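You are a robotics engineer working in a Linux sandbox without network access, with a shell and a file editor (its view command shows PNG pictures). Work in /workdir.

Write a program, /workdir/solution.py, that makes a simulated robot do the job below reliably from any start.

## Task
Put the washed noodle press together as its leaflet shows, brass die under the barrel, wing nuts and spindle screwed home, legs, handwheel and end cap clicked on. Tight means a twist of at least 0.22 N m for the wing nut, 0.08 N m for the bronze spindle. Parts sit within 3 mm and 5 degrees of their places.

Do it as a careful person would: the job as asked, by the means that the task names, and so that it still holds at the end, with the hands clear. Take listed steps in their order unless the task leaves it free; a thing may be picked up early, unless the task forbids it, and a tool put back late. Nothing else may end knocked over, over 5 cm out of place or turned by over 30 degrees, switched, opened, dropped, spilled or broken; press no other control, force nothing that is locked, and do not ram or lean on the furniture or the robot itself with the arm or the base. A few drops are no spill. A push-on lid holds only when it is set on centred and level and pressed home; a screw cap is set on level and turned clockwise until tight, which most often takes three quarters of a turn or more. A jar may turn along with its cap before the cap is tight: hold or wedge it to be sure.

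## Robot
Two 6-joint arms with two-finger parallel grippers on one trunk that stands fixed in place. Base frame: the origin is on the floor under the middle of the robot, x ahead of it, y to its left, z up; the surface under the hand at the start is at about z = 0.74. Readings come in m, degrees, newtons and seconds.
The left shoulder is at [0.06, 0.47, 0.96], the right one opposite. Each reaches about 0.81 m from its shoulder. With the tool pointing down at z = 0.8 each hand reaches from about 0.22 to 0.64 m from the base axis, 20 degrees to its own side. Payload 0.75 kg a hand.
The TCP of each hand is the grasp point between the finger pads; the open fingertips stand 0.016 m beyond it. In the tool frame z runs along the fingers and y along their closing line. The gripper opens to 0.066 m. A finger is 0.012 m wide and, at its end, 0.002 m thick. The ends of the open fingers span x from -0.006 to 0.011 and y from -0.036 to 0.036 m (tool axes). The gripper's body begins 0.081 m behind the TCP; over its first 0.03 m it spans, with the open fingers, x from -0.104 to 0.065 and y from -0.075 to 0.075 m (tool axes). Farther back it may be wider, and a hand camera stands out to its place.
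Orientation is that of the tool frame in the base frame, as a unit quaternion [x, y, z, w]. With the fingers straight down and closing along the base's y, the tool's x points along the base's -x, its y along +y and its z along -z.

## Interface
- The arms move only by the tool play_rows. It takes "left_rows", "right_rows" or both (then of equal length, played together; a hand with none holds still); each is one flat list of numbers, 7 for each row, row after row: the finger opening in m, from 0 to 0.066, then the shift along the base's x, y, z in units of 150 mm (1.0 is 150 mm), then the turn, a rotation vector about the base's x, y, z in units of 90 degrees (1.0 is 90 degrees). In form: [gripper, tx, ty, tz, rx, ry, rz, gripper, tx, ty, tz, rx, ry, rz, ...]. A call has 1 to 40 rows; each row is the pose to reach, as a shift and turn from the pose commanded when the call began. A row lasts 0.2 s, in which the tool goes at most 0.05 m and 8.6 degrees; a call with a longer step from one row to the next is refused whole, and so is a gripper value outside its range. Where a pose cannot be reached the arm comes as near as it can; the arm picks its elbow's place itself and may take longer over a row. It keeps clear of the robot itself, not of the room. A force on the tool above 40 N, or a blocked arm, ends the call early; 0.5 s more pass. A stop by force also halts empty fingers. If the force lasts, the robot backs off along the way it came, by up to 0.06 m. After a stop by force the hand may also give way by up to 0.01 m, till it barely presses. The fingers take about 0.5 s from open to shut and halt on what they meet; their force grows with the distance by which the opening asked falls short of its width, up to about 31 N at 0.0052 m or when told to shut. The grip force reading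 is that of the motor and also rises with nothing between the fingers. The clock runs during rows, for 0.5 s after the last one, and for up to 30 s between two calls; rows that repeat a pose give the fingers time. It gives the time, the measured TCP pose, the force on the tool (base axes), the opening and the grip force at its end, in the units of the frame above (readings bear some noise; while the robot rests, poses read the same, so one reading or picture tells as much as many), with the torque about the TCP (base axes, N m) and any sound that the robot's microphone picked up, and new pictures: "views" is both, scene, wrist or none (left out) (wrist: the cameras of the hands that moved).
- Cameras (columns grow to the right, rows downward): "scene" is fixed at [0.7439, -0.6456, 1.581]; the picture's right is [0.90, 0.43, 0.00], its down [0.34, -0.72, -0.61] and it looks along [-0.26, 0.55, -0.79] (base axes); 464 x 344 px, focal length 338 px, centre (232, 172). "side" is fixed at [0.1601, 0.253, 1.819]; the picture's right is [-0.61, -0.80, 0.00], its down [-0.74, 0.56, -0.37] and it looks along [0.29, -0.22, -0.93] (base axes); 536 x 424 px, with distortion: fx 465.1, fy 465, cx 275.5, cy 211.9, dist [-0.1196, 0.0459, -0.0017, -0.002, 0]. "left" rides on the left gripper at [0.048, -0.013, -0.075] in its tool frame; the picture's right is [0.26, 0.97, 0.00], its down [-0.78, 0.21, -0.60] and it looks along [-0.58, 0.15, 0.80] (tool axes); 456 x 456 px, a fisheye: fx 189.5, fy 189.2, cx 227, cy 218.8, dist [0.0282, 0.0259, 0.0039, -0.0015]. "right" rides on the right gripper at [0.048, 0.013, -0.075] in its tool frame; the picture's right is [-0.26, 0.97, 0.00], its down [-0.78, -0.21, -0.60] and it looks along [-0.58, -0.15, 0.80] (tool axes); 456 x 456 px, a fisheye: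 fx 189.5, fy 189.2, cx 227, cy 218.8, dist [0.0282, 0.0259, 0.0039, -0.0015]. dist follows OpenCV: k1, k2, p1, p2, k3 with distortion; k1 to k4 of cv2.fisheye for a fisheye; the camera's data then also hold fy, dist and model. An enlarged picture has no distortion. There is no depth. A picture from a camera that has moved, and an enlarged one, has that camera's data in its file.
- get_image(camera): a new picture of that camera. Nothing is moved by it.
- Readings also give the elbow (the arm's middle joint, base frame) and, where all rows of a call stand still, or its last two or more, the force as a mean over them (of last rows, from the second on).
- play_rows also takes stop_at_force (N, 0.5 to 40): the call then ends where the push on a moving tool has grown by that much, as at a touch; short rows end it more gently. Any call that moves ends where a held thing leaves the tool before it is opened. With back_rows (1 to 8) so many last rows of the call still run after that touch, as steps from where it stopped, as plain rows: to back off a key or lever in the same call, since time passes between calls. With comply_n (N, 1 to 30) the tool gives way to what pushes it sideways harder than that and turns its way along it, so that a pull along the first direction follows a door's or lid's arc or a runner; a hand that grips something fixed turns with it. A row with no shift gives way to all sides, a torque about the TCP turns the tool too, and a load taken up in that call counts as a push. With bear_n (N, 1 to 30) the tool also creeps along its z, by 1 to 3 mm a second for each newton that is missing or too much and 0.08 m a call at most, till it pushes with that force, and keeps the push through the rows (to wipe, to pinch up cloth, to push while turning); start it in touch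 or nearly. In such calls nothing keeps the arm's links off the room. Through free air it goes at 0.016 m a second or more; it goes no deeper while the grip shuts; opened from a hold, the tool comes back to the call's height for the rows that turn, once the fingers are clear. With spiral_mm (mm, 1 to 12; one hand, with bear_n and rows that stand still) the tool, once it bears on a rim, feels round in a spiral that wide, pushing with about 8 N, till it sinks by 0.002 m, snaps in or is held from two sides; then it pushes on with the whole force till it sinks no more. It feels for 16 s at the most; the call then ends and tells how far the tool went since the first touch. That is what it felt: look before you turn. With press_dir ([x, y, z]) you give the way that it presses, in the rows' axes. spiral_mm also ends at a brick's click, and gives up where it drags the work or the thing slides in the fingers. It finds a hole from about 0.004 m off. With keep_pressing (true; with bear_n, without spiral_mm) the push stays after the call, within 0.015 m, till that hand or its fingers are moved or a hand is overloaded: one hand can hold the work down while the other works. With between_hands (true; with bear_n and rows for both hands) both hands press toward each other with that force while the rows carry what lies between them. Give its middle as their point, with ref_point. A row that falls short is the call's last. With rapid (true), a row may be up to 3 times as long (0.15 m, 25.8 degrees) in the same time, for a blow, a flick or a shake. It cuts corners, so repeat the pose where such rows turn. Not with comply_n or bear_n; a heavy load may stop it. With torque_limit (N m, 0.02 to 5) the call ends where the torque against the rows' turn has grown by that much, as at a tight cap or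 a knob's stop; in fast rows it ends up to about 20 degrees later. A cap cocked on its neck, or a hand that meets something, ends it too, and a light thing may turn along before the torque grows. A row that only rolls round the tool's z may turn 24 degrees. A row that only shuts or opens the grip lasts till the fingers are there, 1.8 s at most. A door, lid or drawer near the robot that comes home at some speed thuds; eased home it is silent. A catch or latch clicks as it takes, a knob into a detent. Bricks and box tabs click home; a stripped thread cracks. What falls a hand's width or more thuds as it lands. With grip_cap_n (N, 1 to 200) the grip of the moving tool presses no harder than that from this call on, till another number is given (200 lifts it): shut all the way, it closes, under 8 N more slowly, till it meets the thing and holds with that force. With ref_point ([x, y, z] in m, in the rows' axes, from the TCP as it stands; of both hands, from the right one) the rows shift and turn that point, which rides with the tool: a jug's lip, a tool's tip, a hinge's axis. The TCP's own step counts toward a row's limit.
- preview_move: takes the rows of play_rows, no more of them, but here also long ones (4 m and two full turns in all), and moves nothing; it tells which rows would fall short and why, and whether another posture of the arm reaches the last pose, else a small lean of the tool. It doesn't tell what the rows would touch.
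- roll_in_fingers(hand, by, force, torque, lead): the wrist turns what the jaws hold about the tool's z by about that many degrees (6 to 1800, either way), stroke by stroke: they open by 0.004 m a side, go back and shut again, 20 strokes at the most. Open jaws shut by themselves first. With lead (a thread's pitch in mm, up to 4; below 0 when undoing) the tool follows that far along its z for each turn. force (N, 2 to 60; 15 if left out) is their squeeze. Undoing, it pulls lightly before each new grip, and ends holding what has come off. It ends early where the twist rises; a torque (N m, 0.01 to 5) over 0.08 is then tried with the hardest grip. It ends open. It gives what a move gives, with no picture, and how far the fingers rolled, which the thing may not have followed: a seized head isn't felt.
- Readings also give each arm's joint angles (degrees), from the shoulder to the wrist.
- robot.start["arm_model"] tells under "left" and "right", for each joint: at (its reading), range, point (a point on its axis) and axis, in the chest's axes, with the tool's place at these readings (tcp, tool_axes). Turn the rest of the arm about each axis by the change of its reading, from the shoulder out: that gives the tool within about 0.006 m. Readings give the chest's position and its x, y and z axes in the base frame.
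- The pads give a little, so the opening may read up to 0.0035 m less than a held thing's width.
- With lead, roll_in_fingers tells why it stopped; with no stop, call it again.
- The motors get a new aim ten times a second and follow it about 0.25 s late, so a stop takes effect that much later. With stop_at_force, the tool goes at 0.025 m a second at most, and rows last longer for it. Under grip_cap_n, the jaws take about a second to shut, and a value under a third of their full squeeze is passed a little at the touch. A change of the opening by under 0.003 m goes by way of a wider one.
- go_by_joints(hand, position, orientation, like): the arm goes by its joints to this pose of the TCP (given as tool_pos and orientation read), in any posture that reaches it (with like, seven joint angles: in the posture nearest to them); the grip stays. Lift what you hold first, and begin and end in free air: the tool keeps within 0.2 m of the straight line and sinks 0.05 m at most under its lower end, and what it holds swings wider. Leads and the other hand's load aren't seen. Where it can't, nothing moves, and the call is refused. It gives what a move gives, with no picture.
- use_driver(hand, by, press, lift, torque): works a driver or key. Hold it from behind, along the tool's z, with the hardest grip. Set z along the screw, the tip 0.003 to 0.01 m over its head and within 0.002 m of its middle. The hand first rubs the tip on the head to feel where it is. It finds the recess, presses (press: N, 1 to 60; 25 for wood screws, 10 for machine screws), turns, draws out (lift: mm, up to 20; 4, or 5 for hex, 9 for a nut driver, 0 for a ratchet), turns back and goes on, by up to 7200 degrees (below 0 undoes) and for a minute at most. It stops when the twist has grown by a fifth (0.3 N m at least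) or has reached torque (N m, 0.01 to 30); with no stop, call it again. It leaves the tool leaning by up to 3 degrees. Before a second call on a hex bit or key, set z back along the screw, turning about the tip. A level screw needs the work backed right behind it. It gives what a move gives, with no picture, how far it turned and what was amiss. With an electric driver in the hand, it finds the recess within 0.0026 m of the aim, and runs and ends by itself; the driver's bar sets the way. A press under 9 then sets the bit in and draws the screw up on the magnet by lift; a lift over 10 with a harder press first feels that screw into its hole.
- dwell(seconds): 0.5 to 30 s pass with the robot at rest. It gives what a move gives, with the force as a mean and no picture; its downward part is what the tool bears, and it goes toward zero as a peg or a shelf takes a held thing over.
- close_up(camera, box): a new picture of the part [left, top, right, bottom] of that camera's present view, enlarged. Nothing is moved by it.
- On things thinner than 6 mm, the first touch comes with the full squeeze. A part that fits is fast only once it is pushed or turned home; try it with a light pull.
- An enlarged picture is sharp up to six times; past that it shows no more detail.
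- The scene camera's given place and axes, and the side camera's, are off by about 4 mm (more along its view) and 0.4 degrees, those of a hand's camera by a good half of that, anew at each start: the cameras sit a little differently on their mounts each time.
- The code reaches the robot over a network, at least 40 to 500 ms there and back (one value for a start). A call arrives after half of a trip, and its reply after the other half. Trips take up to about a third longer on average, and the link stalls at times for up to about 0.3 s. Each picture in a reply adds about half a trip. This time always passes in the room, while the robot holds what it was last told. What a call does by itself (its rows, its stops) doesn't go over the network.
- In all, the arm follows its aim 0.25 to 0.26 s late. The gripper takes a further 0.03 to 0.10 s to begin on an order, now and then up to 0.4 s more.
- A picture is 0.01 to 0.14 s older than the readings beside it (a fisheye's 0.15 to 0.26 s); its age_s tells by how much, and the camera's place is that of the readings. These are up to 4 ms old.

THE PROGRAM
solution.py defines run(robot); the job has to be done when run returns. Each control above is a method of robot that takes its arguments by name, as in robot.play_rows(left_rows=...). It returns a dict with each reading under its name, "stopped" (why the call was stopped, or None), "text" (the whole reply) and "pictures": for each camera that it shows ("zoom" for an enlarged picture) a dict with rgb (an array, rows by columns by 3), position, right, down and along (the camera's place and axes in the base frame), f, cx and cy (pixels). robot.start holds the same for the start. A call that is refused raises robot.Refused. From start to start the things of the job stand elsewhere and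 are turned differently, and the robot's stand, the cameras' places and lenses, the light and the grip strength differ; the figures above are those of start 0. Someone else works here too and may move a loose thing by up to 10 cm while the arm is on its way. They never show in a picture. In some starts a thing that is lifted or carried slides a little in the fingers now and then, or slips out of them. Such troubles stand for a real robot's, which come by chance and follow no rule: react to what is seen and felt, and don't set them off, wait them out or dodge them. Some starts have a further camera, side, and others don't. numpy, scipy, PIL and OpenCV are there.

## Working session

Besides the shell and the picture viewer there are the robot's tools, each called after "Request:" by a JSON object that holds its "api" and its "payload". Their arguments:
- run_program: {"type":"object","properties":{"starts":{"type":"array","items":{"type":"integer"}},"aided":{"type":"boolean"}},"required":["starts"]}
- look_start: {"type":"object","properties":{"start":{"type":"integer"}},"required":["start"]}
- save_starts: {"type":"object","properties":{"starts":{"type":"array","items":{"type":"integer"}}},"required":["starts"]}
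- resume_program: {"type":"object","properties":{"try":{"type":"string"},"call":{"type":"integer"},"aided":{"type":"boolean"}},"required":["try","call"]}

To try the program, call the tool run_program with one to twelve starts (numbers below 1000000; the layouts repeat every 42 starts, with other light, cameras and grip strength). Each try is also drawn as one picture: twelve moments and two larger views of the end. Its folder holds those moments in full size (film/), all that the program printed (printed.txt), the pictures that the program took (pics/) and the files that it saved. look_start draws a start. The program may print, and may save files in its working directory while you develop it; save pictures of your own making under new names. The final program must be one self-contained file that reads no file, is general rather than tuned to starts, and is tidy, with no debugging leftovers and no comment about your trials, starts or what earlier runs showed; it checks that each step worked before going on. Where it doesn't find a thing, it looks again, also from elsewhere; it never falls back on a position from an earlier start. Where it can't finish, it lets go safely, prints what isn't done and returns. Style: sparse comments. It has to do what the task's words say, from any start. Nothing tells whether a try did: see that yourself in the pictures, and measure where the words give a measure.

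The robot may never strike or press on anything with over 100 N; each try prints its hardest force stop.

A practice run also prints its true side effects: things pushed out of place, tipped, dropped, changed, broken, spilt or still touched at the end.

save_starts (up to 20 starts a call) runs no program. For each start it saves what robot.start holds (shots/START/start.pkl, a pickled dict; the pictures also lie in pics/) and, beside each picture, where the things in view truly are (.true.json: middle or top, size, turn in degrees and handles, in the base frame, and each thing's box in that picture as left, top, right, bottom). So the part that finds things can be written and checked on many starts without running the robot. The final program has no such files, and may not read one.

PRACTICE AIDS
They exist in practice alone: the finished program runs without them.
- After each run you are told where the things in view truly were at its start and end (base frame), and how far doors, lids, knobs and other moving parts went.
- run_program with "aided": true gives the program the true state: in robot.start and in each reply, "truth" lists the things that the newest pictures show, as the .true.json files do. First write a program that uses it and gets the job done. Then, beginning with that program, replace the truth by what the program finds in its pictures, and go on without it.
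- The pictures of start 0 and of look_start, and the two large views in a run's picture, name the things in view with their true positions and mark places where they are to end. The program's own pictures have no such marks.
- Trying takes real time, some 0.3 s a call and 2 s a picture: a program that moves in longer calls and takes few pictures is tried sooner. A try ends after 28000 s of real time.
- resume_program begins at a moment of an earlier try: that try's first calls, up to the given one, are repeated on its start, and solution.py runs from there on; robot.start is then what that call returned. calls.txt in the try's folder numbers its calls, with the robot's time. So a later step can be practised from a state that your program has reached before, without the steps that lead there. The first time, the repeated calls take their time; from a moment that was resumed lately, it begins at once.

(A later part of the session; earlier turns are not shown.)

```bash
cd /workdir; cat src/f_plan.py
```

```text
# ---------------------------------------------------------------- room to move

FAR = 0.03
LEAST_ROOM, LEAST_MARGIN = 3 * MM, 3 * MM
CLUTTER_HEIGHT = 0.05


class Thing:
    """A thing with its pose: in the room, or in the hand while it is held."""

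    def __init__(self, kind, pose, shape=None):
        self.kind, self.pose, self.shape = kind, pose, shape or kind.shape
        self.name, self.faintest = (kind.name, kind.faintest) if kind else ("", 0.0)
        self.fitted, self.quality, self.refuted = False, 0.0, []

    @property
    def body(self):
        return self.shape, self.pose


class Scene:
    """The known things, and a map of where anything else stands."""

    def __init__(self):
        self.things, self.daring = [], 0.0
        self.apart = np.full(Sheet.SIZE, 1.0, np.float32)
        self.height = np.full(Sheet.SIZE, CLUTTER_HEIGHT, np.float32)
        self.bare = np.zeros(Sheet.SIZE, np.float32)

    def named(self, name):
        return [t for t in self.things if t.name == name]

    @contextlib.contextmanager
    def changed(self, added=(), gone=()):
        before = self.things
        self.things = [t for t in before if t not in gone and t not in added] + list(added)
        try:
            yield
        finally:
            self.things = before

    def covers(self, but=None):
        return [(t.shape, t.pose, -0.12 * MM) for t in self.things if t is not but]

    @staticmethod
    def footprint(thing):
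        P = Sheet.places() + UP * (thing.pose[2, 3] + 4 * MM)
        near = np.linalg.norm(P - thing.pose[:3, 3], axis=-1) < 2 * thing.shape.radius + FAR
        near[near] = thing.shape.distance(apply(inv(thing.pose), P[near])) < 0.016
        return near

    def add_found(self, thing):
        """Adds a thing that may have been taken for clutter."""
        self.things.append(thing)
        self.apart = cv2.distanceTransform(((self.apart > 0) | self.footprint(thing)).astype(np.uint8), cv2.DIST_L2, 3) * MM

    def map_clutter(self, sheets):
        seen = np.any([s.weight > 0 for s in sheets], 0)
        bench = np.any([(s.weight > 0) & (paint_match(s.tones.astype(np.float32), "bench") > 0.4) for s in sheets], 0)
        x, y, _ = np.moveaxis(Sheet.places(), -1, 0)
        own = np.any([self.footprint(thing) for thing in self.things], 0)
        odd = cv2.morphologyEx((seen & ~bench & ~own).astype(np.uint8), cv2.MORPH_OPEN, np.ones((5, 5)))
        known = cv2.morphologyEx((seen | own).astype(np.uint8), cv2.MORPH_CLOSE, np.ones((41, 41)))
        self.bare = cv2.distanceTransform(known * (1 - odd), cv2.DIST_L2, 3) * MM
        odd = cv2.morphologyEx(odd * (x > WORK_AREA[0, 0] + 0.01), cv2.MORPH_CLOSE, np.ones((13, 13)))
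        depth = cv2.distanceTransform(odd, cv2.DIST_L2, 3) * MM
        odd[(y < -0.3) & (x < 0.66) & (depth < 0.025)] = 0
        self.apart = cv2.distanceTransform(1 - odd, cv2.DIST_L2, 3) * MM
        self.height = np.clip(1.8 * depth * ((x > 0.62) & (np.abs(y) < 0.33)), CLUTTER_HEIGHT, 0.25)

    def lookup(self, table, P):
        at = np.clip(((P[..., :2] - Sheet.CORNER) / MM).astype(int), 0, np.array(Sheet.SIZE) - 1)
        return table[at[..., 0], at[..., 1]]

    def distances(self, P, target=None, bonus=0.0):
        """How far points lie from everything, up to FAR; from the middle of the target, bonus is added."""
        z = P[:, 2] - BENCH
        d = np.minimum(z, FAR)
        d = np.minimum(d, np.maximum(P[:, 0] - 0.19, z - 0.11))
        low = np.nonzero((z < CLUTTER_HEIGHT + FAR) | (P[:, 0] > 0.62))[0]
        above = z[low] - self.lookup(self.height, P[low])
        d[low] = np.minimum(d[low], np.hypot(self.lookup(self.apart, P[low]), np.maximum(above, 0)))
        x, y = P[:, 0].copy(), P[:, 1].copy()
        for thing in self.things:
            centre, span = apply(thing.pose, thing.shape.middle), np.abs(thing.pose[:3, :3]) @ (thing.shape.high - thing.shape.middle) + FAR
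            near = np.nonzero((z < centre[2] + span[2] - BENCH) & (np.abs(x - centre[0]) < span[0]) & (np.abs(y - centre[1]) < span[1]))[0]
            if len(near):
                local = apply(inv(thing.pose), P[near])
                spared = bonus[near % len(bonus)] * (np.hypot(*local[:, :2].T) < 0.043) if thing is target else 0
                d[near] = np.minimum(d[near], thing.shape.distance(local) + spared)
        return d

    def room(self, arm, poses, width, load=None, target=None, close=True):
        """The least room round the hand, forearm and load (shape, pose in the hand) at each tool pose."""
        poses = np.asarray(poses).reshape(-1, 4, 4)
        if len(poses) > 100:
            return np.concatenate([self.room(arm, part, width, load, target, close) for part in np.array_split(poses, len(poses) // 50)])
        P, allowed, pads = hand_skin(arm.hand, width)
        if load:
            P = np.vstack([P, apply(load[1], load[0].hull)])
        P = np.concatenate([P @ np.swapaxes(poses[:, :3, :3], 1, 2) + poses[:, None, :3, 3], arm.forearm(poses)], 1)
        allowed, bonus = (np.pad(a * close, (0, P.shape[1] - len(a))) for a in (allowed, pads * 7 * MM))
        d = self.distances(P.reshape(-1, 3), target, bonus).reshape(P.shape[:2])
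        return np.where(d > -0.7 * MM, d + allowed + self.daring, d).min(1, initial=FAR)


def route(scene, arm, goal):
    """Joint angles, one set to a row, that take the arm clear of everything to the true pose goal."""
    start, width, load = arm.true_of(arm.read), max(arm.opening, arm.width), arm.held and arm.held.body
    poses = [start, goal]
    for end in (start, goal):
        inward = unit((arm.shoulder - end[:3, 3]) * [1, 1, 0])
        backward = unit(-end[:3, 2] * [1, 1, 0] + 0.05 * inward)
        moves = [UP * up + inward * back for up, back in ((0.04, 0), (0.1, 0), (0.07, 0.05), (0.16, 0.04), (0.1, 0.13), (0.22, 0.13))]
        moves += [-0.05 * end[:3, 2], -0.11 * end[:3, 2], 0.06 * backward + 0.015 * UP, 0.11 * backward + 0.04 * UP]
        poses += [shifted(end, d) for d in moves]
        poses += [frame(arm.shoulder - inward * out + UP * up, tool_turn(np.arctan2(-inward[1], -inward[0]), 25 * DEG))
                  for out, up in ((0.4, 0.05), (0.42, 0.16))]
    poses = np.array(poses)
    poses = poses[(arm.margin(poses) > 0) | (np.arange(len(poses)) < 2)]
    nodes = arm.true_joints(poses)
    nodes[0], nodes[1] = arm.angles, arm.joints(arm.read_of(goal))
    ends = scene.room(arm, poses[:2], width, load, close=False)
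    offsets = [gap(arm.rough_pose(nodes[k]), poses[k]) for k in (0, 1)]
    scale = np.array([0.55, 0.55, 0.4, 0.2, 0.22, 0.17])

    def length(a, b):
        return norm((nodes[a] - nodes[b]) * scale)

    def leg(a, b):
        count = int(length(a, b) / 0.012) + 2
        qs = nodes[a] + np.linspace(0, 1, count)[:, None] * (nodes[b] - nodes[a])
        away = np.linalg.norm((qs[:, None] - nodes[:2]) * scale, axis=-1)
        tools = arm.rough_pose(qs)
        tools[:, :3, 3] += np.exp(-away / 0.08) @ np.array(offsets)[:, :3]
        room = scene.room(arm, tools, width, load, close=False)
        needed = np.minimum(0.026, (np.minimum(ends, 0.012) - 2.5 * MM + 0.16 * np.maximum(away - 0.04, 0)).min(1))
        too_heavy = nodes[b, 1] < nodes[a, 1] - 0.2 * DEG and arm.overload(qs, arm.held).max() > OVERTAXED
        return qs, room, float((room - needed).min()) - too_heavy

    for slack in (0, 4 * MM, 9 * MM):
        queue, done = [(length(0, 1), 0.0, [0], [])], set()
        while queue:
            _, cost, path, legs = heapq.heappop(queue)
            if path[-1] in done:
                continue
            if len(path) > 1:
                qs, room, spare = leg(*path[-2:])
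                if spare < -slack:
                    continue
                legs = legs + [(qs, room)]
            if path[-1] == 1:
                return paced(legs, scale)
            done.add(path[-1])
            for n in set(range(len(nodes))) - done:
                total = cost + length(path[-1], n) + 0.02
                heapq.heappush(queue, (total + length(n, 1), total, path + [n], legs))
    raise Stuck(f"the {arm.hand} arm has no clear way")


def paced(legs, scale):
    """Rows along the legs: slow where room is short, at corners and at both ends."""
    rows = []
    for qs, room in legs:
        total = norm((qs[-1] - qs[0]) * scale) + 1e-6
        room = cv2.erode(room.astype(np.float32), np.ones((5, 1))).ravel()
        gone = 0.0
        while gone < total:
            pace = np.interp(np.interp(gone / total, np.linspace(0, 1, len(room)), room), [0.008, FAR], [0.007, 0.034])
            gone = min(total, gone + min(pace, 0.008 + 0.7 * gone, 0.003 + 0.45 * (total - gone)))
            rows.append(qs[0] + (qs[-1] - qs[0]) * gone / total)
    return rows


# ---------------------------------------------------------------- grasps

class Grasp:
    """The tool's pose in a part's frame, the part's width there, and the squeeze."""

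    def __init__(self, pose, width, force, cost, play=22):
        self.pose, self.width, self.force, self.cost = pose, width * MM, force, cost
        self.opening = min(OPEN, self.width + play * MM)
        self.release = min(OPEN, self.width + 10 * MM)


# Height of the lowest fingertip corner, depth of the part's axis on the pads, width (all mm) and squeeze (N).
PINCHES = {"leg": (32, 2, 22, 200), "table": (9.5, 10, 50.3, 200), "seal": (0, 11, 58.7, 9), "barrel": (40, 3, 58.3, 200),
           "piston": (60, 8, 18, 200), "lid": (7.5, 9, 58.3, 200), "yoke": (2, 8, 36, 200), "wing nut": (1.5, 10, 18, 200),
           "spindle": (33, 8, 29.7, 200), "handwheel": (10.7, 10, 27.9, 200), "end cap": (2, 9, 22, 200),
           "brass die": (10.5, 10, 44, 200), "black die": (8.5, 10, 44, 200), "white die": (8.5, 10, 44, 200)}


def pinch(tip, depth, tilt, azimuth=0.0, x=0.0):
    R = tool_turn(azimuth, tilt)
    z = tip + (16 - depth) * np.cos(tilt) + 4.5 * abs(np.sin(tilt))
    return frame((np.array([x, 0, z]) - R @ [2.5, 0, depth]) * MM, R)


@functools.cache
def grasps_for(name):
    grasps = []
    for degrees in range(-20, 66, 5):
        tilt, cost = degrees * DEG, ((degrees - 22) / 25) ** 2
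        if name == "dish":
            for side in (-1, 1):
                wall = frame((0, side * 35.5 * MM, 13 * MM), about(0, -side * 19 * DEG))
                grasps.append(Grasp(wall @ pinch(0, 9, tilt), 3, 200, cost, 17))
            continue
        tip, depth, width, force = PINCHES[name]
        if name == "table":
            past_posts = (80, 90, 100) if degrees > 30 else (20, 30, 40, 50, 130, 140, 150, 160) if degrees < 20 else ()
            grasps += [Grasp(pinch(tip, depth, tilt, a * DEG), width, force, cost) for a in past_posts]
        elif name == "yoke":
            for x, higher in itertools.product((0, -12, -24, -34, -46, -58), (0, 3, 6) if degrees > 45 else (0,)):
                grasps.append(Grasp(pinch(tip + higher, depth, tilt, 0, x), width, force, cost + (x / 12) ** 2 + higher, 30))
        else:
            grasps.append(Grasp(pinch(tip, depth, tilt), width, force, cost))
            if name == "barrel":
                grasps.append(Grasp(pinch(52, 8, tilt), width, force, cost + 0.5))
            if name == "wing nut":
                grasps += [Grasp(pinch(tip, depth, tilt, a * DEG), width, force, cost + 1) for a in (-22, 22)]
                grasps.append(Grasp(pinch(4, 9, tilt, np.pi / 2), 37.6, 15, cost + 10, 18))
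    return grasps


def holds_for(name):
    """Ways to pull a large part over the bench: where along it the hand is, how far it may turn the part, and the grasps."""
    if name == "table":
        ways = itertools.product((45, 75), range(0, 51, 10), range(0, 360, 20))
        by_post = [Grasp(pinch(tip, 4, tilt * DEG, a * DEG, POST_X), 12.9, 200, 5 + tip / 50) for tip, tilt, a in ways]
        return [(0.0, 6 * DEG, grasps_for(name)), (POST_X * MM, 0.0, by_post)]
    rakes = []
    for x, tilt in itertools.product((-24, -12, 0, 12, 24), np.arange(30, 56, 5) * DEG):
        behind = 18 + 8.5 * np.tan(tilt + 12 * DEG) + 4 / np.cos(tilt + 12 * DEG) + 4.5 * np.cos(tilt)
        rakes.append(Grasp(shifted(pinch(5, 16, tilt, np.pi / 2, x), [0, behind * MM, 0]), 44, 0, (x / 20) ** 2 + 2 * tilt, 0))
    return [(0.0, 0.0, rakes)]


def turns_of(period, skews=(0.0,)):
    """The turns of a part that a grasp may go by, with their costs."""
    turns = np.arange(0, 2 * np.pi - 1e-6, period or 10 * DEG)
    return (turns[:, None] + skews).ravel(), np.tile((np.array(skews) / (9 * DEG)) ** 2, len(turns))


def rate(scene, arm, grasps, place, turns, target=None, rise=0.0, lifted=None):
    """For each grasp the least cost of working at the part's pose place, and the part's pose turned to suit."""
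    turned = place @ np.array([flat(0, 0, 0, a) for a in turns[0]])
    tools = turned[None] @ np.array([g.pose for g in grasps])[:, None]
    raised = tools.copy()
    raised[..., 2, 3] += rise
    margin = np.minimum(arm.margin(tools), arm.margin(raised)) + scene.daring
    q = arm.true_joints(tools)
    costs = (np.maximum(0.045 - margin, 0) / 0.02) ** 2 + (q[..., 3] / 1.1) ** 2 + (q[..., 5] / 2.0) ** 2 + 0.03 / np.maximum(margin, 1e-4) + turns[1]
    overload = arm.overload(q, lifted)
    costs += (np.maximum(overload + 0.7, 0) / 0.2) ** 2
    costs[(margin < LEAST_MARGIN) | (overload > 0)] = np.inf
    widths = np.array([g.opening if target else g.release for g in grasps])
    for width in set(widths):
        test = np.isfinite(costs) & (widths == width)[:, None]
        if test.any():
            room = np.minimum(scene.room(arm, tools[test], width, target=target), scene.room(arm, (tools[test] + raised[test]) / 2, width, target=target))
            costs[test] += np.where(room < LEAST_ROOM, np.inf, (np.maximum(0.016 - room, 0) / 0.005) ** 2 + 0.01 / np.maximum(room - 2 * MM, 1e-4))
    return costs.min(1), turned[costs.argmin(1)]


def rate_takes(scene, arms, thing):
    """Each arm's rates for taking a thing. A yoke may be gripped askew, as it then swings flat to the pads."""
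    skews = [0.0]
    with scene.changed([thing]):
        for side in (-1, 1) if thing.name == "yoke" and thing.pose[2, 3] < BENCH + 0.01 else ():
            skews += itertools.takewhile(lambda a: fits(scene, thing, spin(thing.pose, a), 5 * MM), side * DEG * np.array([10, 20, 30]))
        return [rate(scene, arm, grasps_for(thing.name), thing.pose, turns_of(thing.kind.period, skews), thing, 0.03, thing) for arm in arms]


def standoff(scene, arm, aim, width, target):
    """The shift from a grasp to a pose in free air along a straight way, and the least room on that way."""
    back, lengths, choices = -aim[:3, 2], np.arange(0.005, 0.16, 0.005), []
    for k, way in enumerate(unit([UP, UP + back, back, back * [1, 1, 0] + 0.4 * UP])):
        poses = np.array([shifted(aim, way * d) for d in lengths])
        tight = np.minimum.accumulate(scene.room(arm, poses, width, target=target))
        loose = scene.room(arm, poses, width, close=False)
        merit = 2 * np.minimum(tight, 0.011) + np.minimum(loose, 0.015) - 0.05 * lengths - 0.0004 * k
        barred = (lengths < 0.03) | (arm.margin(poses) + scene.daring < 0)
        best = (merit - barred).argmax()
        choices.append((merit[best] - barred[best], way * lengths[best], min(tight[best], loose[best]) - barred[best]))
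    return max(choices, key=lambda c: c[0])[1:]


def free_height(scene, arm, heights):
    """The first of these rises of the hand at which it and its load are clear of everything, or the last within reach."""
    poses = np.array([shifted(arm.true_of(arm.read), h * UP) for h in heights])
    poses = poses[:max(1, np.minimum.accumulate(arm.margin(poses) > -2 * MM).sum())]
    clear = scene.room(arm, poses, arm.width, arm.held.body, close=False) > 8 * MM
    return heights[clear.argmax() if clear.any() else len(poses) - 1]


def fits(scene, thing, T, room):
    """Whether the thing would stand free on the bench at T."""
    foot = apply(T, thing.shape.hull[thing.shape.hull[:, 2] < 0.02] * [1, 1, 0] + UP * 6 * MM)
    lows = [other.shape.distance(apply(inv(other.pose), foot)).min() for other in scene.things if other is not thing]
    return min(lows) > room and scene.lookup(scene.bare, foot).min() > room - 3 * MM


def rests_for(scene, thing):
    """Free places on the bench that both arms reach, roomiest first."""
    P = grid(np.arange(0.3, 0.62, 0.01), np.arange(-0.3, 0.4, 0.01), BENCH).reshape(-1, 3)
    room = scene.lookup(scene.bare, P)
    for other in scene.things:
        for z in (4 * MM, 12 * MM):
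            room = np.minimum(room, other.shape.distance(apply(inv(other.pose), P + UP * z)))
    room = room - min(thing.shape.high[:2])
    merit, places = np.minimum(room, 0.06) - 0.15 * np.hypot(P[:, 0] - 0.33, P[:, 1]), []
    merit[room < 0.011] = -np.inf
    while len(places) < (6 if thing.kind.large else 10) and np.isfinite(merit.max()):
        places.append(P[merit.argmax()])
        merit[np.linalg.norm(P - places[-1], axis=1) < 0.04] = -np.inf
    rests = [flat(*p, a) for p in places for a in (np.arange(0, np.pi, 20 * DEG) if thing.kind.period else [0])]
    return [T for T in rests if not thing.kind.large or fits(scene, thing, T, 0.011)]


# ---------------------------------------------------------------- plans

HOVER = 9 * MM
DETOUR = 7.0


class Seat:
    """Where a part goes: its pose, the heights above it (mm) where it meets an opening, and the part that takes it up."""

    def __init__(self, name, pose, entries=(), host=None, click=False, clear=0.0, force=0, any_way_round=False):
        self.name, self.pose, self.entries, self.host = name, pose, [e * MM for e in entries], host
        self.period = 0.0 if any_way_round else KINDS[name].period
        self.click, self.force = click, 24 if click else force
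        self.clear = max([clear * MM] + self.entries)
        self.rise = self.clear + HOVER
        self.meant, self.part = None, None


class Plan:
    """One arm takes a thing, turned as source, with a grasp and carries or drags it to goal: its seat or a rest."""

    def __init__(self, cost=np.inf, thing=None, arm=None, grasp=None, source=None, goal=None):
        self.cost, self.thing, self.arm, self.grasp, self.source, self.goal = cost, thing, arm, grasp, source, goal
        self.resting = self.dragging = False
        self.gripped, self.taken, self.tries = 0.0, None, 0


def cheapest(plans):
    return min(plans, key=lambda p: p.cost, default=Plan())


def way_cost(scene, plan, there, turned, width):
    """The cost of the open hand's way to or from a thing."""
    with scene.changed([there]):
        room = standoff(scene, plan.arm, turned @ plan.grasp.pose, width, there)[1]
    return np.inf if room < 2 * MM else (max(0.007 - room, 0) / 0.002) ** 2


def best_plan(scene, arms, thing, takes, puts):
    """The cheapest carry in which the open hand also has a way to the thing and away from it."""
    grasps, best = grasps_for(thing.name), Plan()
    plans = [Plan(cost + grasp.cost, thing, arm, grasp, source, goal) for arm, (take, sources), (put, goals) in zip(arms, takes, puts)
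             for cost, grasp, source, goal in zip(take + put, grasps, sources, goals)]
    for plan in sorted(plans, key=lambda p: p.cost)[:12]:
        if plan.cost < best.cost:
            plan.cost += way_cost(scene, plan, thing, plan.source, plan.grasp.opening)
            plan.cost += way_cost(scene, plan, Thing(thing.kind, plan.goal), plan.goal, plan.grasp.release)
            best = cheapest([best, plan])
    return best


def ease(scene, arms, thing):
    """The cost of lifting a thing and setting it down again."""
    takes = rate_takes(scene, arms, thing)
    with scene.changed(gone=[thing]):
        return best_plan(scene, arms, thing, takes, takes).cost


def drags_for(scene, arm, thing):
    """Straight pulls over free bench, each with the cheapest hold that has reach and room all the way."""
    for (x, most_turn, holds), source in itertools.product(holds_for(thing.name), (thing.pose, spin(thing.pose, np.pi))):
        with scene.changed([thing]):
            costs = rate(scene, arm, holds, source, turns_of(2 * np.pi), thing)[0] + [hold.cost for hold in holds]
        plans = [Plan(costs[k], thing, arm, holds[k], source) for k in np.argsort(costs)[:8] if np.isfinite(costs[k])]
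        for plan in plans:
            plan.cost += way_cost(scene, plan, thing, source, plan.grasp.opening)
        plans = sorted((p for p in plans if np.isfinite(p.cost)), key=lambda p: p.cost)[:4]
        pivot, gripping = apply(source, [x, 0, 0]), holds[0].force > 0
        back = unit((arm.shoulder - pivot) * [1, 1, 0]) if gripping else -source[:3, 1]
        for swing, turn in itertools.product(np.linspace(-1, 1, 5) * (0.7 if gripping else 0.3), np.unique(np.linspace(-1, 1, 5) * most_turn)):
            left = plans
            for step in range(1, 19 if plans else 0):
                goal = nudged(source, np.r_[rot(UP * swing) @ back * 0.01 * step, UP * turn * step], pivot)
                if not fits(scene, thing, goal, min(step, 4) * 2 * MM):
                    break
                left = list(itertools.dropwhile(lambda p: not passable(scene, p, goal), left))
                if not left:
                    break
                if step in (4, 7, 10, 14, 18):
                    drag = copy.copy(left[0])
                    drag.goal, drag.dragging, drag.cost = goal, True, drag.cost + 0.1 * step + abs(turn) * step
                    yield drag


def passable(scene, plan, T):
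    tool = T @ plan.grasp.pose
    return plan.arm.margin(tool) + scene.daring > 0 and scene.room(plan.arm, tool, plan.grasp.opening)[0] > 4 * MM


def plan_move(scene, arms, thing, seat):
    """The plan that takes the thing to its seat; or, where that is much better, first to another place on the bench."""
    def least(*rates):
        return min(sum(costs for costs, _ in own).min() for own in zip(*rates))

    grasps, takes = grasps_for(thing.name), rate_takes(scene, arms, thing)
    with scene.changed(gone=[thing]):
        puts = [rate(scene, arm, grasps, seat.pose, turns_of(seat.period), None, seat.rise) for arm in arms]
        plan = best_plan(scene, arms, thing, takes, puts)
        floor = min((put + [g.cost for g in grasps]).min() for put, _ in puts)
        for rest in rests_for(scene, thing) if plan.cost > least(takes) + floor + DETOUR + 2 else ():
            stand_in = Thing(thing.kind, rest)
            there = rate_takes(scene, arms, stand_in)
            if least(takes, there) + least(there, puts) + DETOUR < plan.cost:
                first = best_plan(scene, arms, thing, takes, there)
                first.cost += best_plan(scene, arms, stand_in, there, puts).cost + DETOUR
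                first.resting = True
                plan = cheapest([plan, first])
        if thing.kind.large and thing.pose[2, 3] < BENCH + 0.01 and plan.cost > floor + 3 * DETOUR:
            for drag in sorted((drag for arm in arms for drag in drags_for(scene, arm, thing)), key=lambda drag: drag.cost):
                drag.cost += DETOUR
                if drag.cost + floor > plan.cost:
                    break
                stand_in = Thing(thing.kind, drag.goal)
                there = rate_takes(scene, arms, stand_in)
                later = min(2 * least(there) + floor + 4 * DETOUR, 100 * (1 + norm(drag.goal[:3, 3] - drag.arm.shoulder)) + floor)
                if drag.cost + least(there, puts) < plan.cost:
                    later = min(later, best_plan(scene, arms, stand_in, there, puts).cost)
                drag.cost += later
                plan = cheapest([plan, drag])
    return plan


def replan(scene, plan, seat):
    """Suits a carry to how the thing has come to lie in the hand; turns to a rest if the seat is out of reach or refuses."""
    arm, held, grasp = plan.arm, plan.thing, copy.copy(plan.grasp)
    grasp.pose = inv(held.pose)
    places = [] if plan.resting or plan.tries > 1 else [(seat, 0.0)]
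    places += [(Seat(held.name, T), 100.0) for T in rests_for(scene, held)]
    places += [(Seat(held.name, plan.source), 120.0)] * bool(plan.source[2, 3] < BENCH + 0.015)
    rated = [(rate(scene, arm, [grasp], place.pose, turns_of(place.period), None, place.rise), extra) for place, extra in places]
    options = [(costs[0] + extra, goals[0], extra > 0) for (costs, goals), extra in rated if np.isfinite(costs[0])]
    if not options:
        raise Stuck(f"there is no place to set the {held.name} down")
    _, plan.goal, plan.resting = min(options, key=lambda option: option[0])
```

```bash
cd /workdir; cat src/g_work.py
```

```text
# ---------------------------------------------------------------- looking

SURE, PASSABLE = 0.7, 0.6
TOURS = (((0.4, 0.36), (0.62, 0.3), (0.42, 0.1), (0.42, -0.1), (0.62, -0.28), (0.4, -0.34)), ((0.5, -0.4), (0.5, -0.15), (0.5, 0.15), (0.5, 0.43)))


def root(cov):
    return np.linalg.cholesky(cov + np.diag([0.1 * MM] * 3 + [0.02 * DEG] * 3) ** 2)


def moved_pivot(spread, old, new):
    """Errors given as shift and turn about one point, as they look about another."""
    return np.vstack([spread[:3] - skews(new - old) @ spread[3:], spread[3:]])


def aligned(T, like, period):
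    """T turned about its own axis, by what leaves it looking the same, to be nearest to like."""
    turn = yaw_of(inv(T) @ like)
    return spin(T, turn - wrap(turn, period) if period else turn)


def upright(T):
    return flat(*T[:3, 3], yaw_of(T))


class Workplace:
    """The two arms, the cameras and what is known of the bench."""

    def __init__(self, robot):
        self.link, self.scene = Link(robot), Scene()
        self.arms = [Arm(self.link, hand) for hand in HANDS]
        self.fixed = {name: View(picture) for name, picture in robot.start["pictures"].items() if name not in HANDS}
        self.parks = {arm.hand: self.best_park(arm) for arm in self.arms}
        self.active, self.base, self.carry, self.lost = list(self.arms), None, None, None

    # ---- moving

    def best_park(self, arm):
        side = 1 if arm.hand == "left" else -1
        P = grid(np.arange(0.28, 0.72, 0.02), np.arange(-0.44, 0.5, 0.02), BENCH + 0.02).reshape(-1, 3)

        def hides(T):
            bodies = arm_bodies(arm.shoulder, arm.joints(T))
            return sum((2 if name == "scene" else 1) * (view.hidden(P, bodies) & view.inside(view.project(P))).sum() for name, view in self.fixed.items())

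        parks = [frame(arm.shoulder + [0.24 * np.cos(a), 0.24 * np.sin(a), 0.1], tool_turn(a, 0)) for a in side * DEG * np.array([-20, 10, 55, -50, -80])]
        return min(parks, key=hides)

    def travel(self, arm, goal):
        for other in self.active:
            if other is not arm:
                self.park(other)
        self.active = [arm]
        arm.follow(route(self.scene, arm, goal), learn=False)

    def park(self, arm):
        if arm in self.active:
            arm.follow(route(self.scene, arm, arm.true_of(self.parks[arm.hand])), learn=False)
            self.active = [a for a in self.active if a is not arm]

    # ---- finding

    def tiles(self, name):
        """Enlarged pictures of the whole bench from a fixed camera."""
        lens = self.fixed[name]
        P = np.concatenate([grid(np.linspace(*WORK_AREA[:, 0], 20), np.linspace(*WORK_AREA[:, 1], 40), z) for z in (BENCH, BENCH + 0.06)])
        uv = lens.project(P.reshape(-1, 3))
        uv = uv[lens.inside(uv, 0)]
        size, views = lens.size / 2.6, []
        if len(uv) < 50:
            return views
        low, high = uv.min(0), np.maximum(uv.max(0), uv.min(0) + size)
        counts = np.ceil((high - low) / (size - 6)).astype(int)
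        for corner in itertools.product(*(np.linspace(low[k], high[k] - size[k], counts[k]) for k in (0, 1))):
            box = np.r_[corner, corner + size]
            if np.all((uv > box[:2]) & (uv < box[2:]), 1).sum() > 12:
                box = np.clip(box, 0, np.tile(lens.size, 2)).astype(int).tolist()
                views.append(View(self.link.call("close_up", camera=name, box=box)["pictures"]["zoom"]))
        for view in views:
            view.pose = lens.pose @ inv(lens.given) @ view.given
            view.blockers = [b for arm in self.arms for b in arm_bodies(arm.shoulder, arm.angles)]
        return views

    def fixed_views(self):
        for arm in self.arms:
            self.park(arm)
        return {name: views for name in self.fixed for views in [self.tiles(name)] if views}

    def find_base(self, groups):
        fits = []
        for views in groups.values():
            for score, T in search([Sheet(views)], KINDS["base"])[:1]:
                fit = fit_body(views, SHAPES["base"], T, spread_of([4, 4, 0], [0, 0, 2]))
                DEV.note("base", score, fit.quality, fit.count)  # dev
                if score > PASSABLE and fit.quality > 0.45:
                    fits.append(fit)
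        if not fits:
            return False
        best = max(fits, key=lambda f: f.quality * f.count).pose
        agreeing = [gap(best, f.pose) for f in fits if abs(gap(best, f.pose)[5]) < 3 * DEG]
        self.base = Thing(KINDS["base"], nudged(best, np.mean(agreeing, 0)))
        self.base.fitted = True
        for name in groups.keys() & self.fixed.keys():
            views = groups[name]
            before = views[0].pose.copy()
            fit = fit_camera(views, [self.base.body], before, spread_of(6, 0.45))
            self.fixed[name].pose = fit.pose @ inv(before) @ self.fixed[name].pose
        return True

    def claim(self, sheets, thing):
        self.scene.things.append(thing)
        for sheet in sheets:
            sheet.cover(*thing.body)

    def find_all(self, groups, least):
        """Searches the pictures for every part; tells the names of those not found."""
        sheets, missing = [Sheet(views) for views in groups], []
        self.scene.things = []
        self.claim(sheets, self.base)
        for kind in list(KINDS.values())[1:]:
            found = []
            for score, T in search(sheets, kind):
                if score > least and len(found) < kind.count and self.vacant(kind, T):
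                    DEV.note("found", kind.name, score, T[:2, 3], yaw_of(T) / DEG, quiet=True)  # dev
                    found.append(Thing(kind, T))
                    self.claim(sheets, found[-1])
                    if kind.name == "seal":
                        self.claim(sheets, Thing(None, flat(*T[:2, 3], BENCH), SHAPES["stand"]))
            missing += [kind.name] * (kind.count - len(found)) * (kind.name != "holder")
        self.scene.map_clutter(sheets)
        return missing

    def vacant(self, kind, T):
        P = apply(T, kind.inner)
        return all(t.shape.distance(apply(inv(t.pose), P)).min() > -1 * MM for t in self.scene.things)

    def locate(self, arm, views, tool, things):
        """The true pose of the hand, from known things in its pictures."""
        q = arm.angles
        spread = 1.3 * root(arm.misreading.predict(q)[1] + np.diag([0.6 * MM] * 3 + [0.2 * DEG] * 3) ** 2)
        rest = [(t.shape, t.pose, 2 * MM) for t in self.scene.things if t not in things]
        fit = fit_camera(views, [t.body for t in things], tool, spread, rest)
        DEV.note("locate", fit.quality, fit.count, gap(tool, fit.pose) / UNITS)  # dev
        if fit.quality < 0.4 or fit.count < 50:
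            return None
        loose = 0.0 if all(t.fitted for t in things) else 1.5 * MM
        arm.misreading.add(q, gap(arm.read, fit.pose), fit.cov + np.diag([loose, loose, loose, 0, 0, 0]) ** 2)
        return fit.pose

    def overlook(self, arm, centre, height, tilt, swing=0.0, sharp=False):
        """Looks down on a part of the bench; gives the pictures once the hand's pose in them is known."""
        out = unit((centre - arm.shoulder) * [1, 1, 0])
        T = frame(centre * [1, 1, 0] + UP * (BENCH + height), tool_turn(np.arctan2(out[1], out[0]) + swing, tilt))
        while arm.margin(T) < 0.02 and norm(T[:3, 3] - arm.shoulder) > 0.3:
            T = shifted(T, -0.01 * out)
        while self.scene.room(arm, T, OPEN, close=False)[0] < 0.025 and T[2, 3] < BENCH + 0.36:
            T = shifted(T, 0.015 * UP - 0.008 * out)
        arm.opening = OPEN
        self.travel(arm, T)
        spots = [centre + rot(UP * a) @ out * 0.07 for a in (-2.2, 2.2)] if sharp else []
        views, tool = arm.views(*[(spot, 0.13) for spot in spots], whole=True)
        found = self.locate(arm, views, tool, self.scene.things) if self.base else tool
        DEV.show("overlook", views[-1:], [t.body for t in self.scene.things])  # dev
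        return views if found is not None else None

    def tour(self, spots):
        looks = [self.overlook(self.arms[y < 0], np.array([x, y, BENCH]), 0.22, 0.0, sharp=True) for x, y in spots]
        return [views for views in looks if views]

    def survey(self):
        """Finds the base and the parts, and learns how the arms misread their poses."""
        for arm in self.arms:
            arm.resync()
        groups = self.fixed_views()
        spots = [(0.44, 0.08), (0.44, -0.08), (0.4, 0.2)]
        while not self.find_base(groups):
            if not spots:
                raise Setback("the press base is not to be seen")
            groups["hand"] = self.tour([spots.pop(0)])[0]
        groups = list(groups.values())
        missing = self.find_all(groups, SURE)
        DEV.note("missing", missing)  # dev
        axis = self.base.pose[:3, 3]
        for arm in self.arms:
            side = 1 if arm.hand == "left" else -1
            for centre, height, tilt, swing in ((axis + [-0.08, side * 0.08, 0], 0.22, 12, 0), (axis + [-0.07, side * 0.07, 0], 0.18, 32, 25 * side),
                                                (np.array([0.42, side * 0.24, BENCH]), 0.2, 12, -25 * side)):
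                with contextlib.suppress(Stuck):
                    self.overlook(arm, centre, height, tilt * DEG, swing * DEG)
        if missing:
            groups += self.tour(TOURS[0])
            if self.find_all(groups, SURE):
                self.find_all(groups, PASSABLE)

    def nearest_arm(self, point):
        return min(self.arms, key=lambda arm: norm(arm.shoulder - point) - 0.1 * (arm in self.active))

    def inspect(self, arm, thing, pose):
        """Fits a thing's edges near a pose, in a fresh picture."""
        views, tool = arm.views((apply(pose, thing.shape.middle), thing.shape.radius + 0.03), whole=True)
        self.locate(arm, views, tool, [t for t in self.scene.things if t.fitted and t is not thing])
        fit = fit_body(views[:1], thing.shape, pose, spread_of([1.5, 1.5, 3], [4, 4, 4 * bool(thing.kind.period)]), self.scene.covers(thing))
        DEV.note("inspect", thing.name, fit.quality, fit.count, gap(pose, fit.pose) / UNITS)  # dev
        DEV.show("inspect", views[:1], [(thing.shape, fit.pose)])  # dev
        return fit

    def search_in(self, groups, thing, area, least):
        """Searches pictures for a thing that is not in the scene; tells whether it was found and put there."""
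        sheets, kind = [Sheet(views) for views in groups if views], copy.copy(thing.kind)
        if thing.pose is not None:
            kind.rests = BENCH
        for sheet, other in itertools.product(sheets, self.scene.things):
            sheet.cover(*other.body)
        for score, T in search(sheets, kind, area) if sheets else ():
            DEV.note("searched", kind.name, score, T[:2, 3], yaw_of(T) / DEG)  # dev
            refuted = sum(norm(T[:3, 3] - place) < 8 * MM for place in thing.refuted)
            clutter = thing.pose is not None and self.scene.lookup(self.scene.apart, T[:3, 3]) == 0
            if score > (SURE if clutter else least) and refuted < 2 + (score > SURE) and self.vacant(kind, T):
                thing.faintest = kind.faintest - 0.06 * (refuted > 0)
                thing.pose, thing.fitted = T, False
                self.scene.add_found(thing)
                return True
        return False

    def search_near(self, thing):
        centre = thing.pose[:3, 3]
        views = self.overlook(self.nearest_arm(centre), centre, 0.2, 0.0, sharp=True)
        area = np.clip(centre[:2] + [[-0.15], [0.15]], *(WORK_AREA + [[-0.04], [0.06]]))
        return self.search_in([views], thing, area, SURE)

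    def search_widely(self, thing):
        if self.search_in(self.fixed_views().values(), thing, WORK_AREA, SURE):
            return True
        return any(self.search_in(self.tour(spots), thing, WORK_AREA, PASSABLE) for spots in TOURS)

    def lose(self, thing):
        """Notes that a thing has to be looked for, beginning where it was last."""
        if self.carry and self.carry.thing is thing:
            arm = self.carry.arm
            thing.pose = arm.true_of(arm.read) @ thing.pose
            self.carry, arm.held, arm.load = None, None, 0.0
        else:
            self.scene.things.remove(thing)
        self.lost = thing


# ---------------------------------------------------------------- handling

class Handling(Workplace):
    """Takes things, and sets them down or into their seats."""

    def sight(self, arm, thing, doubt):
        """Measures where a thing stands from the hand; gives the hand's true pose."""
        centre = apply(thing.pose, thing.shape.middle)
        views, tool = arm.views((centre, thing.shape.radius + 0.022))
        own = spread_of([doubt, doubt, 0.3], [0, 0, doubt * 0.03 / thing.kind.size * bool(thing.kind.period)])
        hand = moved_pivot(1.2 * root(arm.misreading.predict(arm.angles)[1]), tool[:3, 3], centre)
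        fit = fit_body(views, thing.shape, thing.pose, root(own @ own.T + hand @ hand.T), self.scene.covers(thing), most=70)
        DEV.note("sight", thing.name, fit.quality, fit.count, gap(thing.pose, fit.pose) / UNITS)  # dev
        DEV.show("sight", views, [(thing.shape, fit.pose)])  # dev
        if fit.quality < thing.faintest:
            thing.refuted.append(thing.pose[:3, 3])
            self.lose(thing)
            raise Setback("it is not where it was")
        pose = flat(*fit.pose[:2, 3], thing.pose[2, 3], yaw_of(fit.pose))
        true = pose @ inv(fit.pose) @ tool
        cov = moved_pivot(root(fit.cov + own @ own.T + np.diag([2 * MM, 2 * MM, 0.3 * MM, 0, 0, 3 * DEG]) ** 2), centre, tool[:3, 3])
        arm.misreading.add(arm.angles, gap(arm.read, true), cov @ cov.T)
        thing.pose = pose
        return true

    def steer(self, arm, tool, aim):
        """The read pose that brings the hand from its true pose now, tool, to aim."""
        return arm.read_of(nudged(aim, gap(tool, arm.true_of(arm.read))))

    def reach_for(self, plan):
        """Sets the open fingers at the grasp and closes them; gives the read pose that they were aimed at."""
        arm, grasp, thing = plan.arm, plan.grasp, plan.thing
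        turn = yaw_of(inv(thing.pose) @ plan.source)
        away = standoff(self.scene, arm, plan.source @ grasp.pose, grasp.opening, thing)[0]
        arm.opening = grasp.opening
        self.travel(arm, shifted(plan.source @ grasp.pose, away))
        tool = self.sight(arm, thing, 4)
        aim = spin(thing.pose, turn) @ grasp.pose
        arm.line(self.steer(arm, tool, shifted(aim, 0.85 * away)), self.steer(arm, tool, shifted(aim, 3 * MM * UP)))
        tool = self.sight(arm, thing, 1)
        aim = self.steer(arm, tool, spin(thing.pose, turn) @ grasp.pose)
        for _ in range(3):
            arm.line(aim)
            DEV.note("at grasp", gap(aim, arm.read) / UNITS)  # dev
            if norm(gap(aim, arm.read)[:3]) < 2 * MM:
                break
        if grasp.force:
            arm.grip(min(grasp.opening, grasp.width + 5 * MM), 0.0, force=grasp.force)
< truncated lines 295-343 >
...res how the held thing lies in the hand; tells whether it was seen. Hanging free, it may have slid down."""
        self.check_hold()
        held, covers = arm.held, self.scene.covers()
        turn = np.kron(np.eye(2), tool[:3, :3])

        def fit_from(T, doubt):
            spread = turn @ spread_of([doubt, 0.4 * doubt, doubt], [0.5 * doubt, 1.5 * doubt, 0.5 * doubt])
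            spread = moved_pivot(spread, tool[:3, 3], apply(T, held.shape.middle))
            if held.kind.period:
                spread = np.c_[spread, np.r_[0, 0, 0, T[:3, 2]] * doubt * (0.7 if held.kind.large else 3) * DEG]
            return fit_body(views, held.shape, T, spread, covers, most=50)

        def pinched(T):
            pads = (apply(inv(T) @ tool, PAD + [0, side * arm.width / 2, 0]) for side in (-1, 1))
            return all(held.shape.distance(P).min() < 3 * MM for P in pads)

        T = tool @ held.pose
        fit = fit_from(T, doubt)
        blurred = fit.quality < max(0.52, held.quality - 0.12)
        if blurred and free:
            first = tool @ self.carry.taken
            starts = [nudged(first, np.r_[-slide * first[:3, 2], pitch * DEG * tool[:3, 1]], tool[:3, 3])
                      for slide in np.arange(0, 0.036, 7 * MM) for pitch in (0, -9, 9)]
            others = [fit_from(start, 2.5) for start in starts if pinched(start)]
            others = [f for f in others if pinched(f.pose) and f.count > 0.6 * fit.count and f.quality > fit.quality + 0.07]
            DEV.note("sought", fit.quality, len(others))  # dev
            fit = max(others, key=lambda f: f.quality * np.sqrt(f.count), default=fit)
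        pose = inv(tool) @ (fit.pose if held.kind.period else aligned(fit.pose, T, 0))
        DEV.note("feel", fit.quality, fit.count, gap(held.pose, pose) / UNITS)  # dev
        DEV.show("feel", views, [(held.shape, fit.pose)])  # dev
        if fit.quality < held.faintest - 0.04 or not free and (blurred or fit.count < 25):
            return False
        held.pose, held.quality = pose, fit.quality
        return True

    def measure(self, arm, seat, doubt, free):
        """The hand's true pose by the seat, with the held thing and the seat measured in the same pictures."""
        held = arm.held
        centre = (apply(arm.true_of(arm.read) @ held.pose, held.shape.middle) + seat.pose[:3, 3] + UP * seat.clear) / 2
        views, tool = arm.views((centre, held.shape.radius + 0.03), whole=True)
        if not self.feel(arm, views[:1], tool, doubt, free) and free and seat.host:
            raise Setback("it is not to be made out in the fingers")
        for view in views:
            view.blockers.append((held.shape, tool @ held.pose, 1 * MM))
        located = self.locate(arm, views, tool, [t for t in self.scene.things if t.fitted or not seat.host])
        true = tool if located is None else located
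        if seat.host:
            host, loose = self.scene.named(seat.host)[0], 4 if located is None else 1
            fit = fit_body(views[:1], host.shape, host.pose, spread_of([0.6, 0.6, 0.3], 0) * loose, self.scene.covers(host))
            DEV.note("host", fit.quality, fit.count, gap(host.pose, fit.pose)[:3] / MM)  # dev
            if fit.quality > 0.4:
                true = shifted(true, host.pose[:3, 3] - fit.pose[:3, 3])
            elif located is None:
                raise Setback("the press is not to be made out from here")
        DEV.show("measure", views, [t.body for t in self.scene.things] + [(held.shape, true @ held.pose)])  # dev
        return true

    def seek(self, arm, over, widest):
        """Bears lightly on a rim and feels round the read pose over in a spiral; tells whether the held thing sank."""
        level = arm.read[2, 3]
        over = shifted(over, (level - over[2, 3] - 0.5 * MM) * UP)
        radii = np.sqrt(np.arange(0.6 ** 2, widest ** 2, 0.27))
        spiral = np.c_[np.cos(6 * radii), np.sin(6 * radii), 0 * radii] * radii[:, None] * MM
        for stretch in np.array_split(spiral, len(spiral) // 5 + 1):
            arm.follow([arm.joints(shifted(over, d)) for d in stretch], learn=False, force=-4 * UP)
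            DEV.note("seek", norm(stretch[-1]) / MM, gap(over, arm.read) / UNITS, arm.reading("ft_force"))  # dev
            if arm.read[2, 3] < level - 1.3 * MM:
                return True
        return False

    def rock(self, arm, angle):
        """Bears lightly and turns the held thing to and fro."""
        here, centre = arm.read, (arm.true_of(arm.read) @ arm.held.pose)[:3, 3]
        turns = angle * np.sin(np.arange(1, 13) * np.pi / 6)
        arm.follow([arm.joints(nudged(here, np.r_[-0.5 * MM * UP, a * UP], centre)) for a in turns], learn=False, force=-4 * UP)

    def lower(self, arm, seated, entries):
        """Lowers the hand to a read pose through openings at these heights; tells how far it stays above."""
        def sink(stop):
            arm.line(shifted(seated, stop * UP), pace=3 * MM, learn=False)
            DEV.note("lowered", stop / MM, gap(seated, arm.read) / UNITS)  # dev
            return arm.read[2, 3] - seated[2, 3]

        for entry in entries:
            stop = max(entry - 6 * MM, -1.5 * MM)
            left = sink(stop)
            if left > entry - min(2.5 * MM, 0.4 * entry):
                if self.seek(arm, seated, 4.3 if entry > 6 * MM else 2.2):
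                    seated = shifted(seated, (arm.read - seated)[:3, 3] * [1, 1, 0])
                elif entry > 6 * MM:
                    return left
            if arm.held.kind.large and entry > 0.015:
                for angle in (1, 2, 3):
                    left = sink(entry - 11 * MM)
                    if left > entry - 8 * MM:
                        self.rock(arm, angle * DEG)
                    else:
                        break
                else:
                    return left
        left = sink(-1.5 * MM)
        if left > 4.5 * MM:
            self.rock(arm, 1 * DEG)
            left = sink(-3 * MM)
        return left

    def clicked(self, since):
        """Whether the last that was heard of a catch, after so many sounds, is that it took."""
        return [s for s in self.link.sounds[since:] if s in ("snap", "pop")][-1:] == ["snap"]

    def press(self, arm, since, most):
        """Presses down, harder by steps until a catch takes, and eases off slowly."""
        q, force = arm.angles, 0.0
        for level in (6, 11, 17, 24):
            if self.clicked(since) or level > most:
                break
            arm.push(q, [-UP * f for f in np.linspace(force, level, 5)[1:]])
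            q, force = arm.angles, level
            DEV.note("pressed", force, arm.reading("ft_force"))  # dev
        if force:
            arm.push(q, [-UP * f for f in np.linspace(force, 1.5, int(force / 2) + 2)[1:]])

    def workable(self, plan, seat):
        """Whether the hand has reach and room at the goal, with the thing as it lies in the fingers."""
        tools = np.array([shifted(plan.goal, h * UP) @ inv(plan.thing.pose) for h in (0, seat.rise)])
        return plan.arm.margin(tools).min() + self.scene.daring > 0 and self.scene.room(plan.arm, tools[0], plan.grasp.release)[0] > -2.5 * MM

    def hover(self, plan, seat):
        """Lines the held thing up just above a seat; gives the read pose that will seat it."""
        arm, held, goal = plan.arm, plan.thing, plan.goal
        start = shifted(goal, (seat.rise + 5 * MM) * UP) @ inv(held.pose)
        heavy = arm.overload(arm.true_joints(start), held) > 0
        if heavy:
            start = shifted(start, 8 * MM * (UP + unit(arm.shoulder - start[:3, 3])))
        arrived = heavy and norm(gap(arm.true_of(arm.read) @ held.pose, goal)[:2]) < 0.015
        if not arrived:
            self.travel(arm, start)
        for k in range(5):
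            tool = self.measure(arm, seat, 0.7 if k else 1.5, not arrived)
            if not self.workable(plan, seat):
                raise Setback("it has slid in the fingers")
            aim, miss = goal @ inv(held.pose), gap(tool @ held.pose, goal)
            DEV.note("hover", miss / UNITS, arm.overload(arm.angles, held))  # dev
            highest = -miss[2] if heavy else np.inf
            if k == 4 or k and norm(miss[:2]) < 2 * MM and norm(miss[3:]) < 2 * DEG:
                break
            arm.line(self.steer(arm, tool, shifted(aim, min(seat.rise, highest) * UP)))
        seated = self.steer(arm, tool, aim)
        for k in range(3):
            arm.line(shifted(seated, UP * min(seat.clear + (4 - k) * MM, highest)))
            DEV.note("above", gap(seated, arm.read) / UNITS)  # dev
            if norm(gap(seated, arm.read)[:2]) < 0.6 * MM:
                break
        return seated

    def put(self, plan, seat):
        """Brings the held thing into a seat, and makes sure of that while it is still held."""
        arm, since = plan.arm, len(self.link.sounds)
        left = self.lower(arm, self.hover(plan, seat), seat.entries)
        if seat.force and left < 0.012:
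            self.press(arm, since, seat.force)
        DEV.note("inside", left / MM, self.clicked(since))  # dev
        if seat.click and not self.clicked(since):
            raise Setback("it did not click")
        if seat.host and not seat.click:
            tool = self.measure(arm, seat, 1.0, False)
            miss = gap(plan.goal, tool @ arm.held.pose)
            DEV.note("seen at", miss / UNITS)  # dev
            if miss[2] > np.clip(min(seat.entries, default=0) - 2 * MM, 2.8 * MM, 7.5 * MM) or norm(miss[:2]) > 3.5 * MM:
                raise Setback("it did not go in")

    def let_go(self, plan):
        arm, thing = plan.arm, plan.thing
        self.carry, arm.held, arm.load, thing.pose = None, None, 0.0, plan.goal
        self.scene.things.append(thing)
        arm.grip(plan.grasp.release)
        self.withdraw(arm, thing)

    def withdraw(self, arm, thing):
        away = standoff(self.scene, arm, arm.true_of(arm.read), arm.opening, thing)[0]
        arm.line(shifted(arm.read, away), learn=False)

    def regain(self):
        """Gets the working hand clear after a setback, and finds out whether it still has its load."""
        self.link.call("dwell", seconds=0.8)
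        with contextlib.suppress(Setback):
            self.check_hold()
        for arm in self.active:
            if arm.held:
                if not arm.overtaxed:
                    arm.line(shifted(arm.read, free_height(self.scene, arm, np.arange(0, 0.081, 0.005)) * UP), pace=3 * MM, learn=False)
                continue
            if arm.opening < 2 * MM:
                arm.grip(min(arm.width + 0.014, OPEN))
            with self.scene.changed([self.lost] if self.lost and self.lost.pose[2, 3] < BENCH + 0.015 else []):
                if self.scene.room(arm, arm.true_of(arm.read), arm.opening, close=False)[0] < 0.01:
                    self.withdraw(arm, self.lost)

    def look_at(self, thing, pose):
        """Goes where the hand's camera has a free view of a pose, and fits the thing there."""
        arm = self.nearest_arm(pose[:3, 3])
        out = unit((pose[:3, 3] - arm.shoulder) * [1, 1, 0])
        self.overlook(arm, pose[:3, 3] - 0.05 * out, pose[2, 3] - BENCH + thing.shape.high[2] + 0.06, 25 * DEG)
        return self.inspect(arm, thing, pose)

    def strayed(self, thing):
        """Whether a thing that is not seen in its seat turns up on the bench."""
        self.scene.things.remove(thing)
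        try:
            return self.search_near(thing) or self.search_in(self.fixed_views().values(), thing, WORK_AREA, SURE)
        finally:
            if thing not in self.scene.things:
                self.scene.things.append(thing)

    def confirm(self, arm, seat, thing):
        """Looks whether a thing that was let go sits in its seat."""
        def astray(fit):
            off = gap(thing.pose, fit.pose)
            return norm(off[:2]) > 3.5 * MM or abs(off[2]) > 3.5 * MM or norm(off[3:5]) > 7 * DEG

        fit = self.inspect(arm, thing, thing.pose)
        if fit.quality < thing.faintest or astray(fit):
            fit = self.look_at(thing, thing.pose)
        if fit.quality < thing.faintest - 0.05 and self.strayed(thing):
            raise Setback("it has fallen out of its seat")
        if fit.quality > thing.faintest and astray(fit) and not seat.click:
            thing.pose = upright(fit.pose)
            raise Setback("it sits askew")

    def refind(self, seat):
        """Looks for the lost part, also in its seat."""
        thing = self.lost or Thing(KINDS[seat.name], None)
        if thing.pose is None or not self.search_near(thing):
            for pose in () if thing.pose is None else (thing.pose, aligned(seat.pose, thing.pose, seat.period)):
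                if norm(pose[:2, 3] - thing.pose[:2, 3]) < 0.03 and lean_of(pose) < 0.1 * DEG:
                    fit = self.look_at(thing, pose)
                    if fit.quality > thing.faintest + 0.08:
                        thing.pose = flat(*fit.pose[:2, 3], pose[2, 3], yaw_of(fit.pose))
                        self.scene.things.append(thing)
                        break
            else:
                if not self.search_widely(thing):
                    raise Missing("it is not to be found")
        self.lost = None

    def loose(self, name):
        return [t for t in self.scene.named(name) if not t.fitted]

    def advance(self, seat):
        """Moves a part once: into its seat, or to a better place on the bench."""
        if self.lost or not (self.carry or self.loose(seat.name)):
            self.refind(seat)
        if not self.carry:
            plan = cheapest(plan_move(self.scene, self.arms, thing, seat) for thing in ([seat.meant] if seat.meant else self.loose(seat.name)))
            if not np.isfinite(plan.cost):
                raise Stuck("no hand can take it to its place")
            DEV.note("PLAN", seat.name, plan.arm.hand, plan.cost, "drag" if plan.dragging else "rest" if plan.resting else "seat", "tilt", 180 - lean_of(plan.grasp.pose) / DEG, plan.source[:2, 3], plan.goal[:2, 3])  # dev
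            if plan.dragging:
                return self.drag(plan)
            self.take(plan)
        plan, since = self.carry, len(self.link.sounds)
        self.set_down(seat)
        if plan.resting:
            return None
        if seat.host:
            if seat.click and not self.clicked(since):
                raise Setback("its catch has come open")
            self.confirm(plan.arm, seat, plan.thing)
        plan.thing.fitted, seat.part = bool(seat.host), plan.thing
        return None

    def set_down(self, seat):
        plan = self.carry

        def place():
            return Seat(seat.name, plan.goal) if plan.resting else seat

        if plan.tries > 1 and not plan.arm.overtaxed or not self.workable(plan, place()):
            replan(self.scene, plan, seat)
            DEV.note("REPLAN", plan.resting, plan.goal[:2, 3])  # dev
        plan.tries += 1
        self.put(plan, place())
        self.let_go(plan)
```

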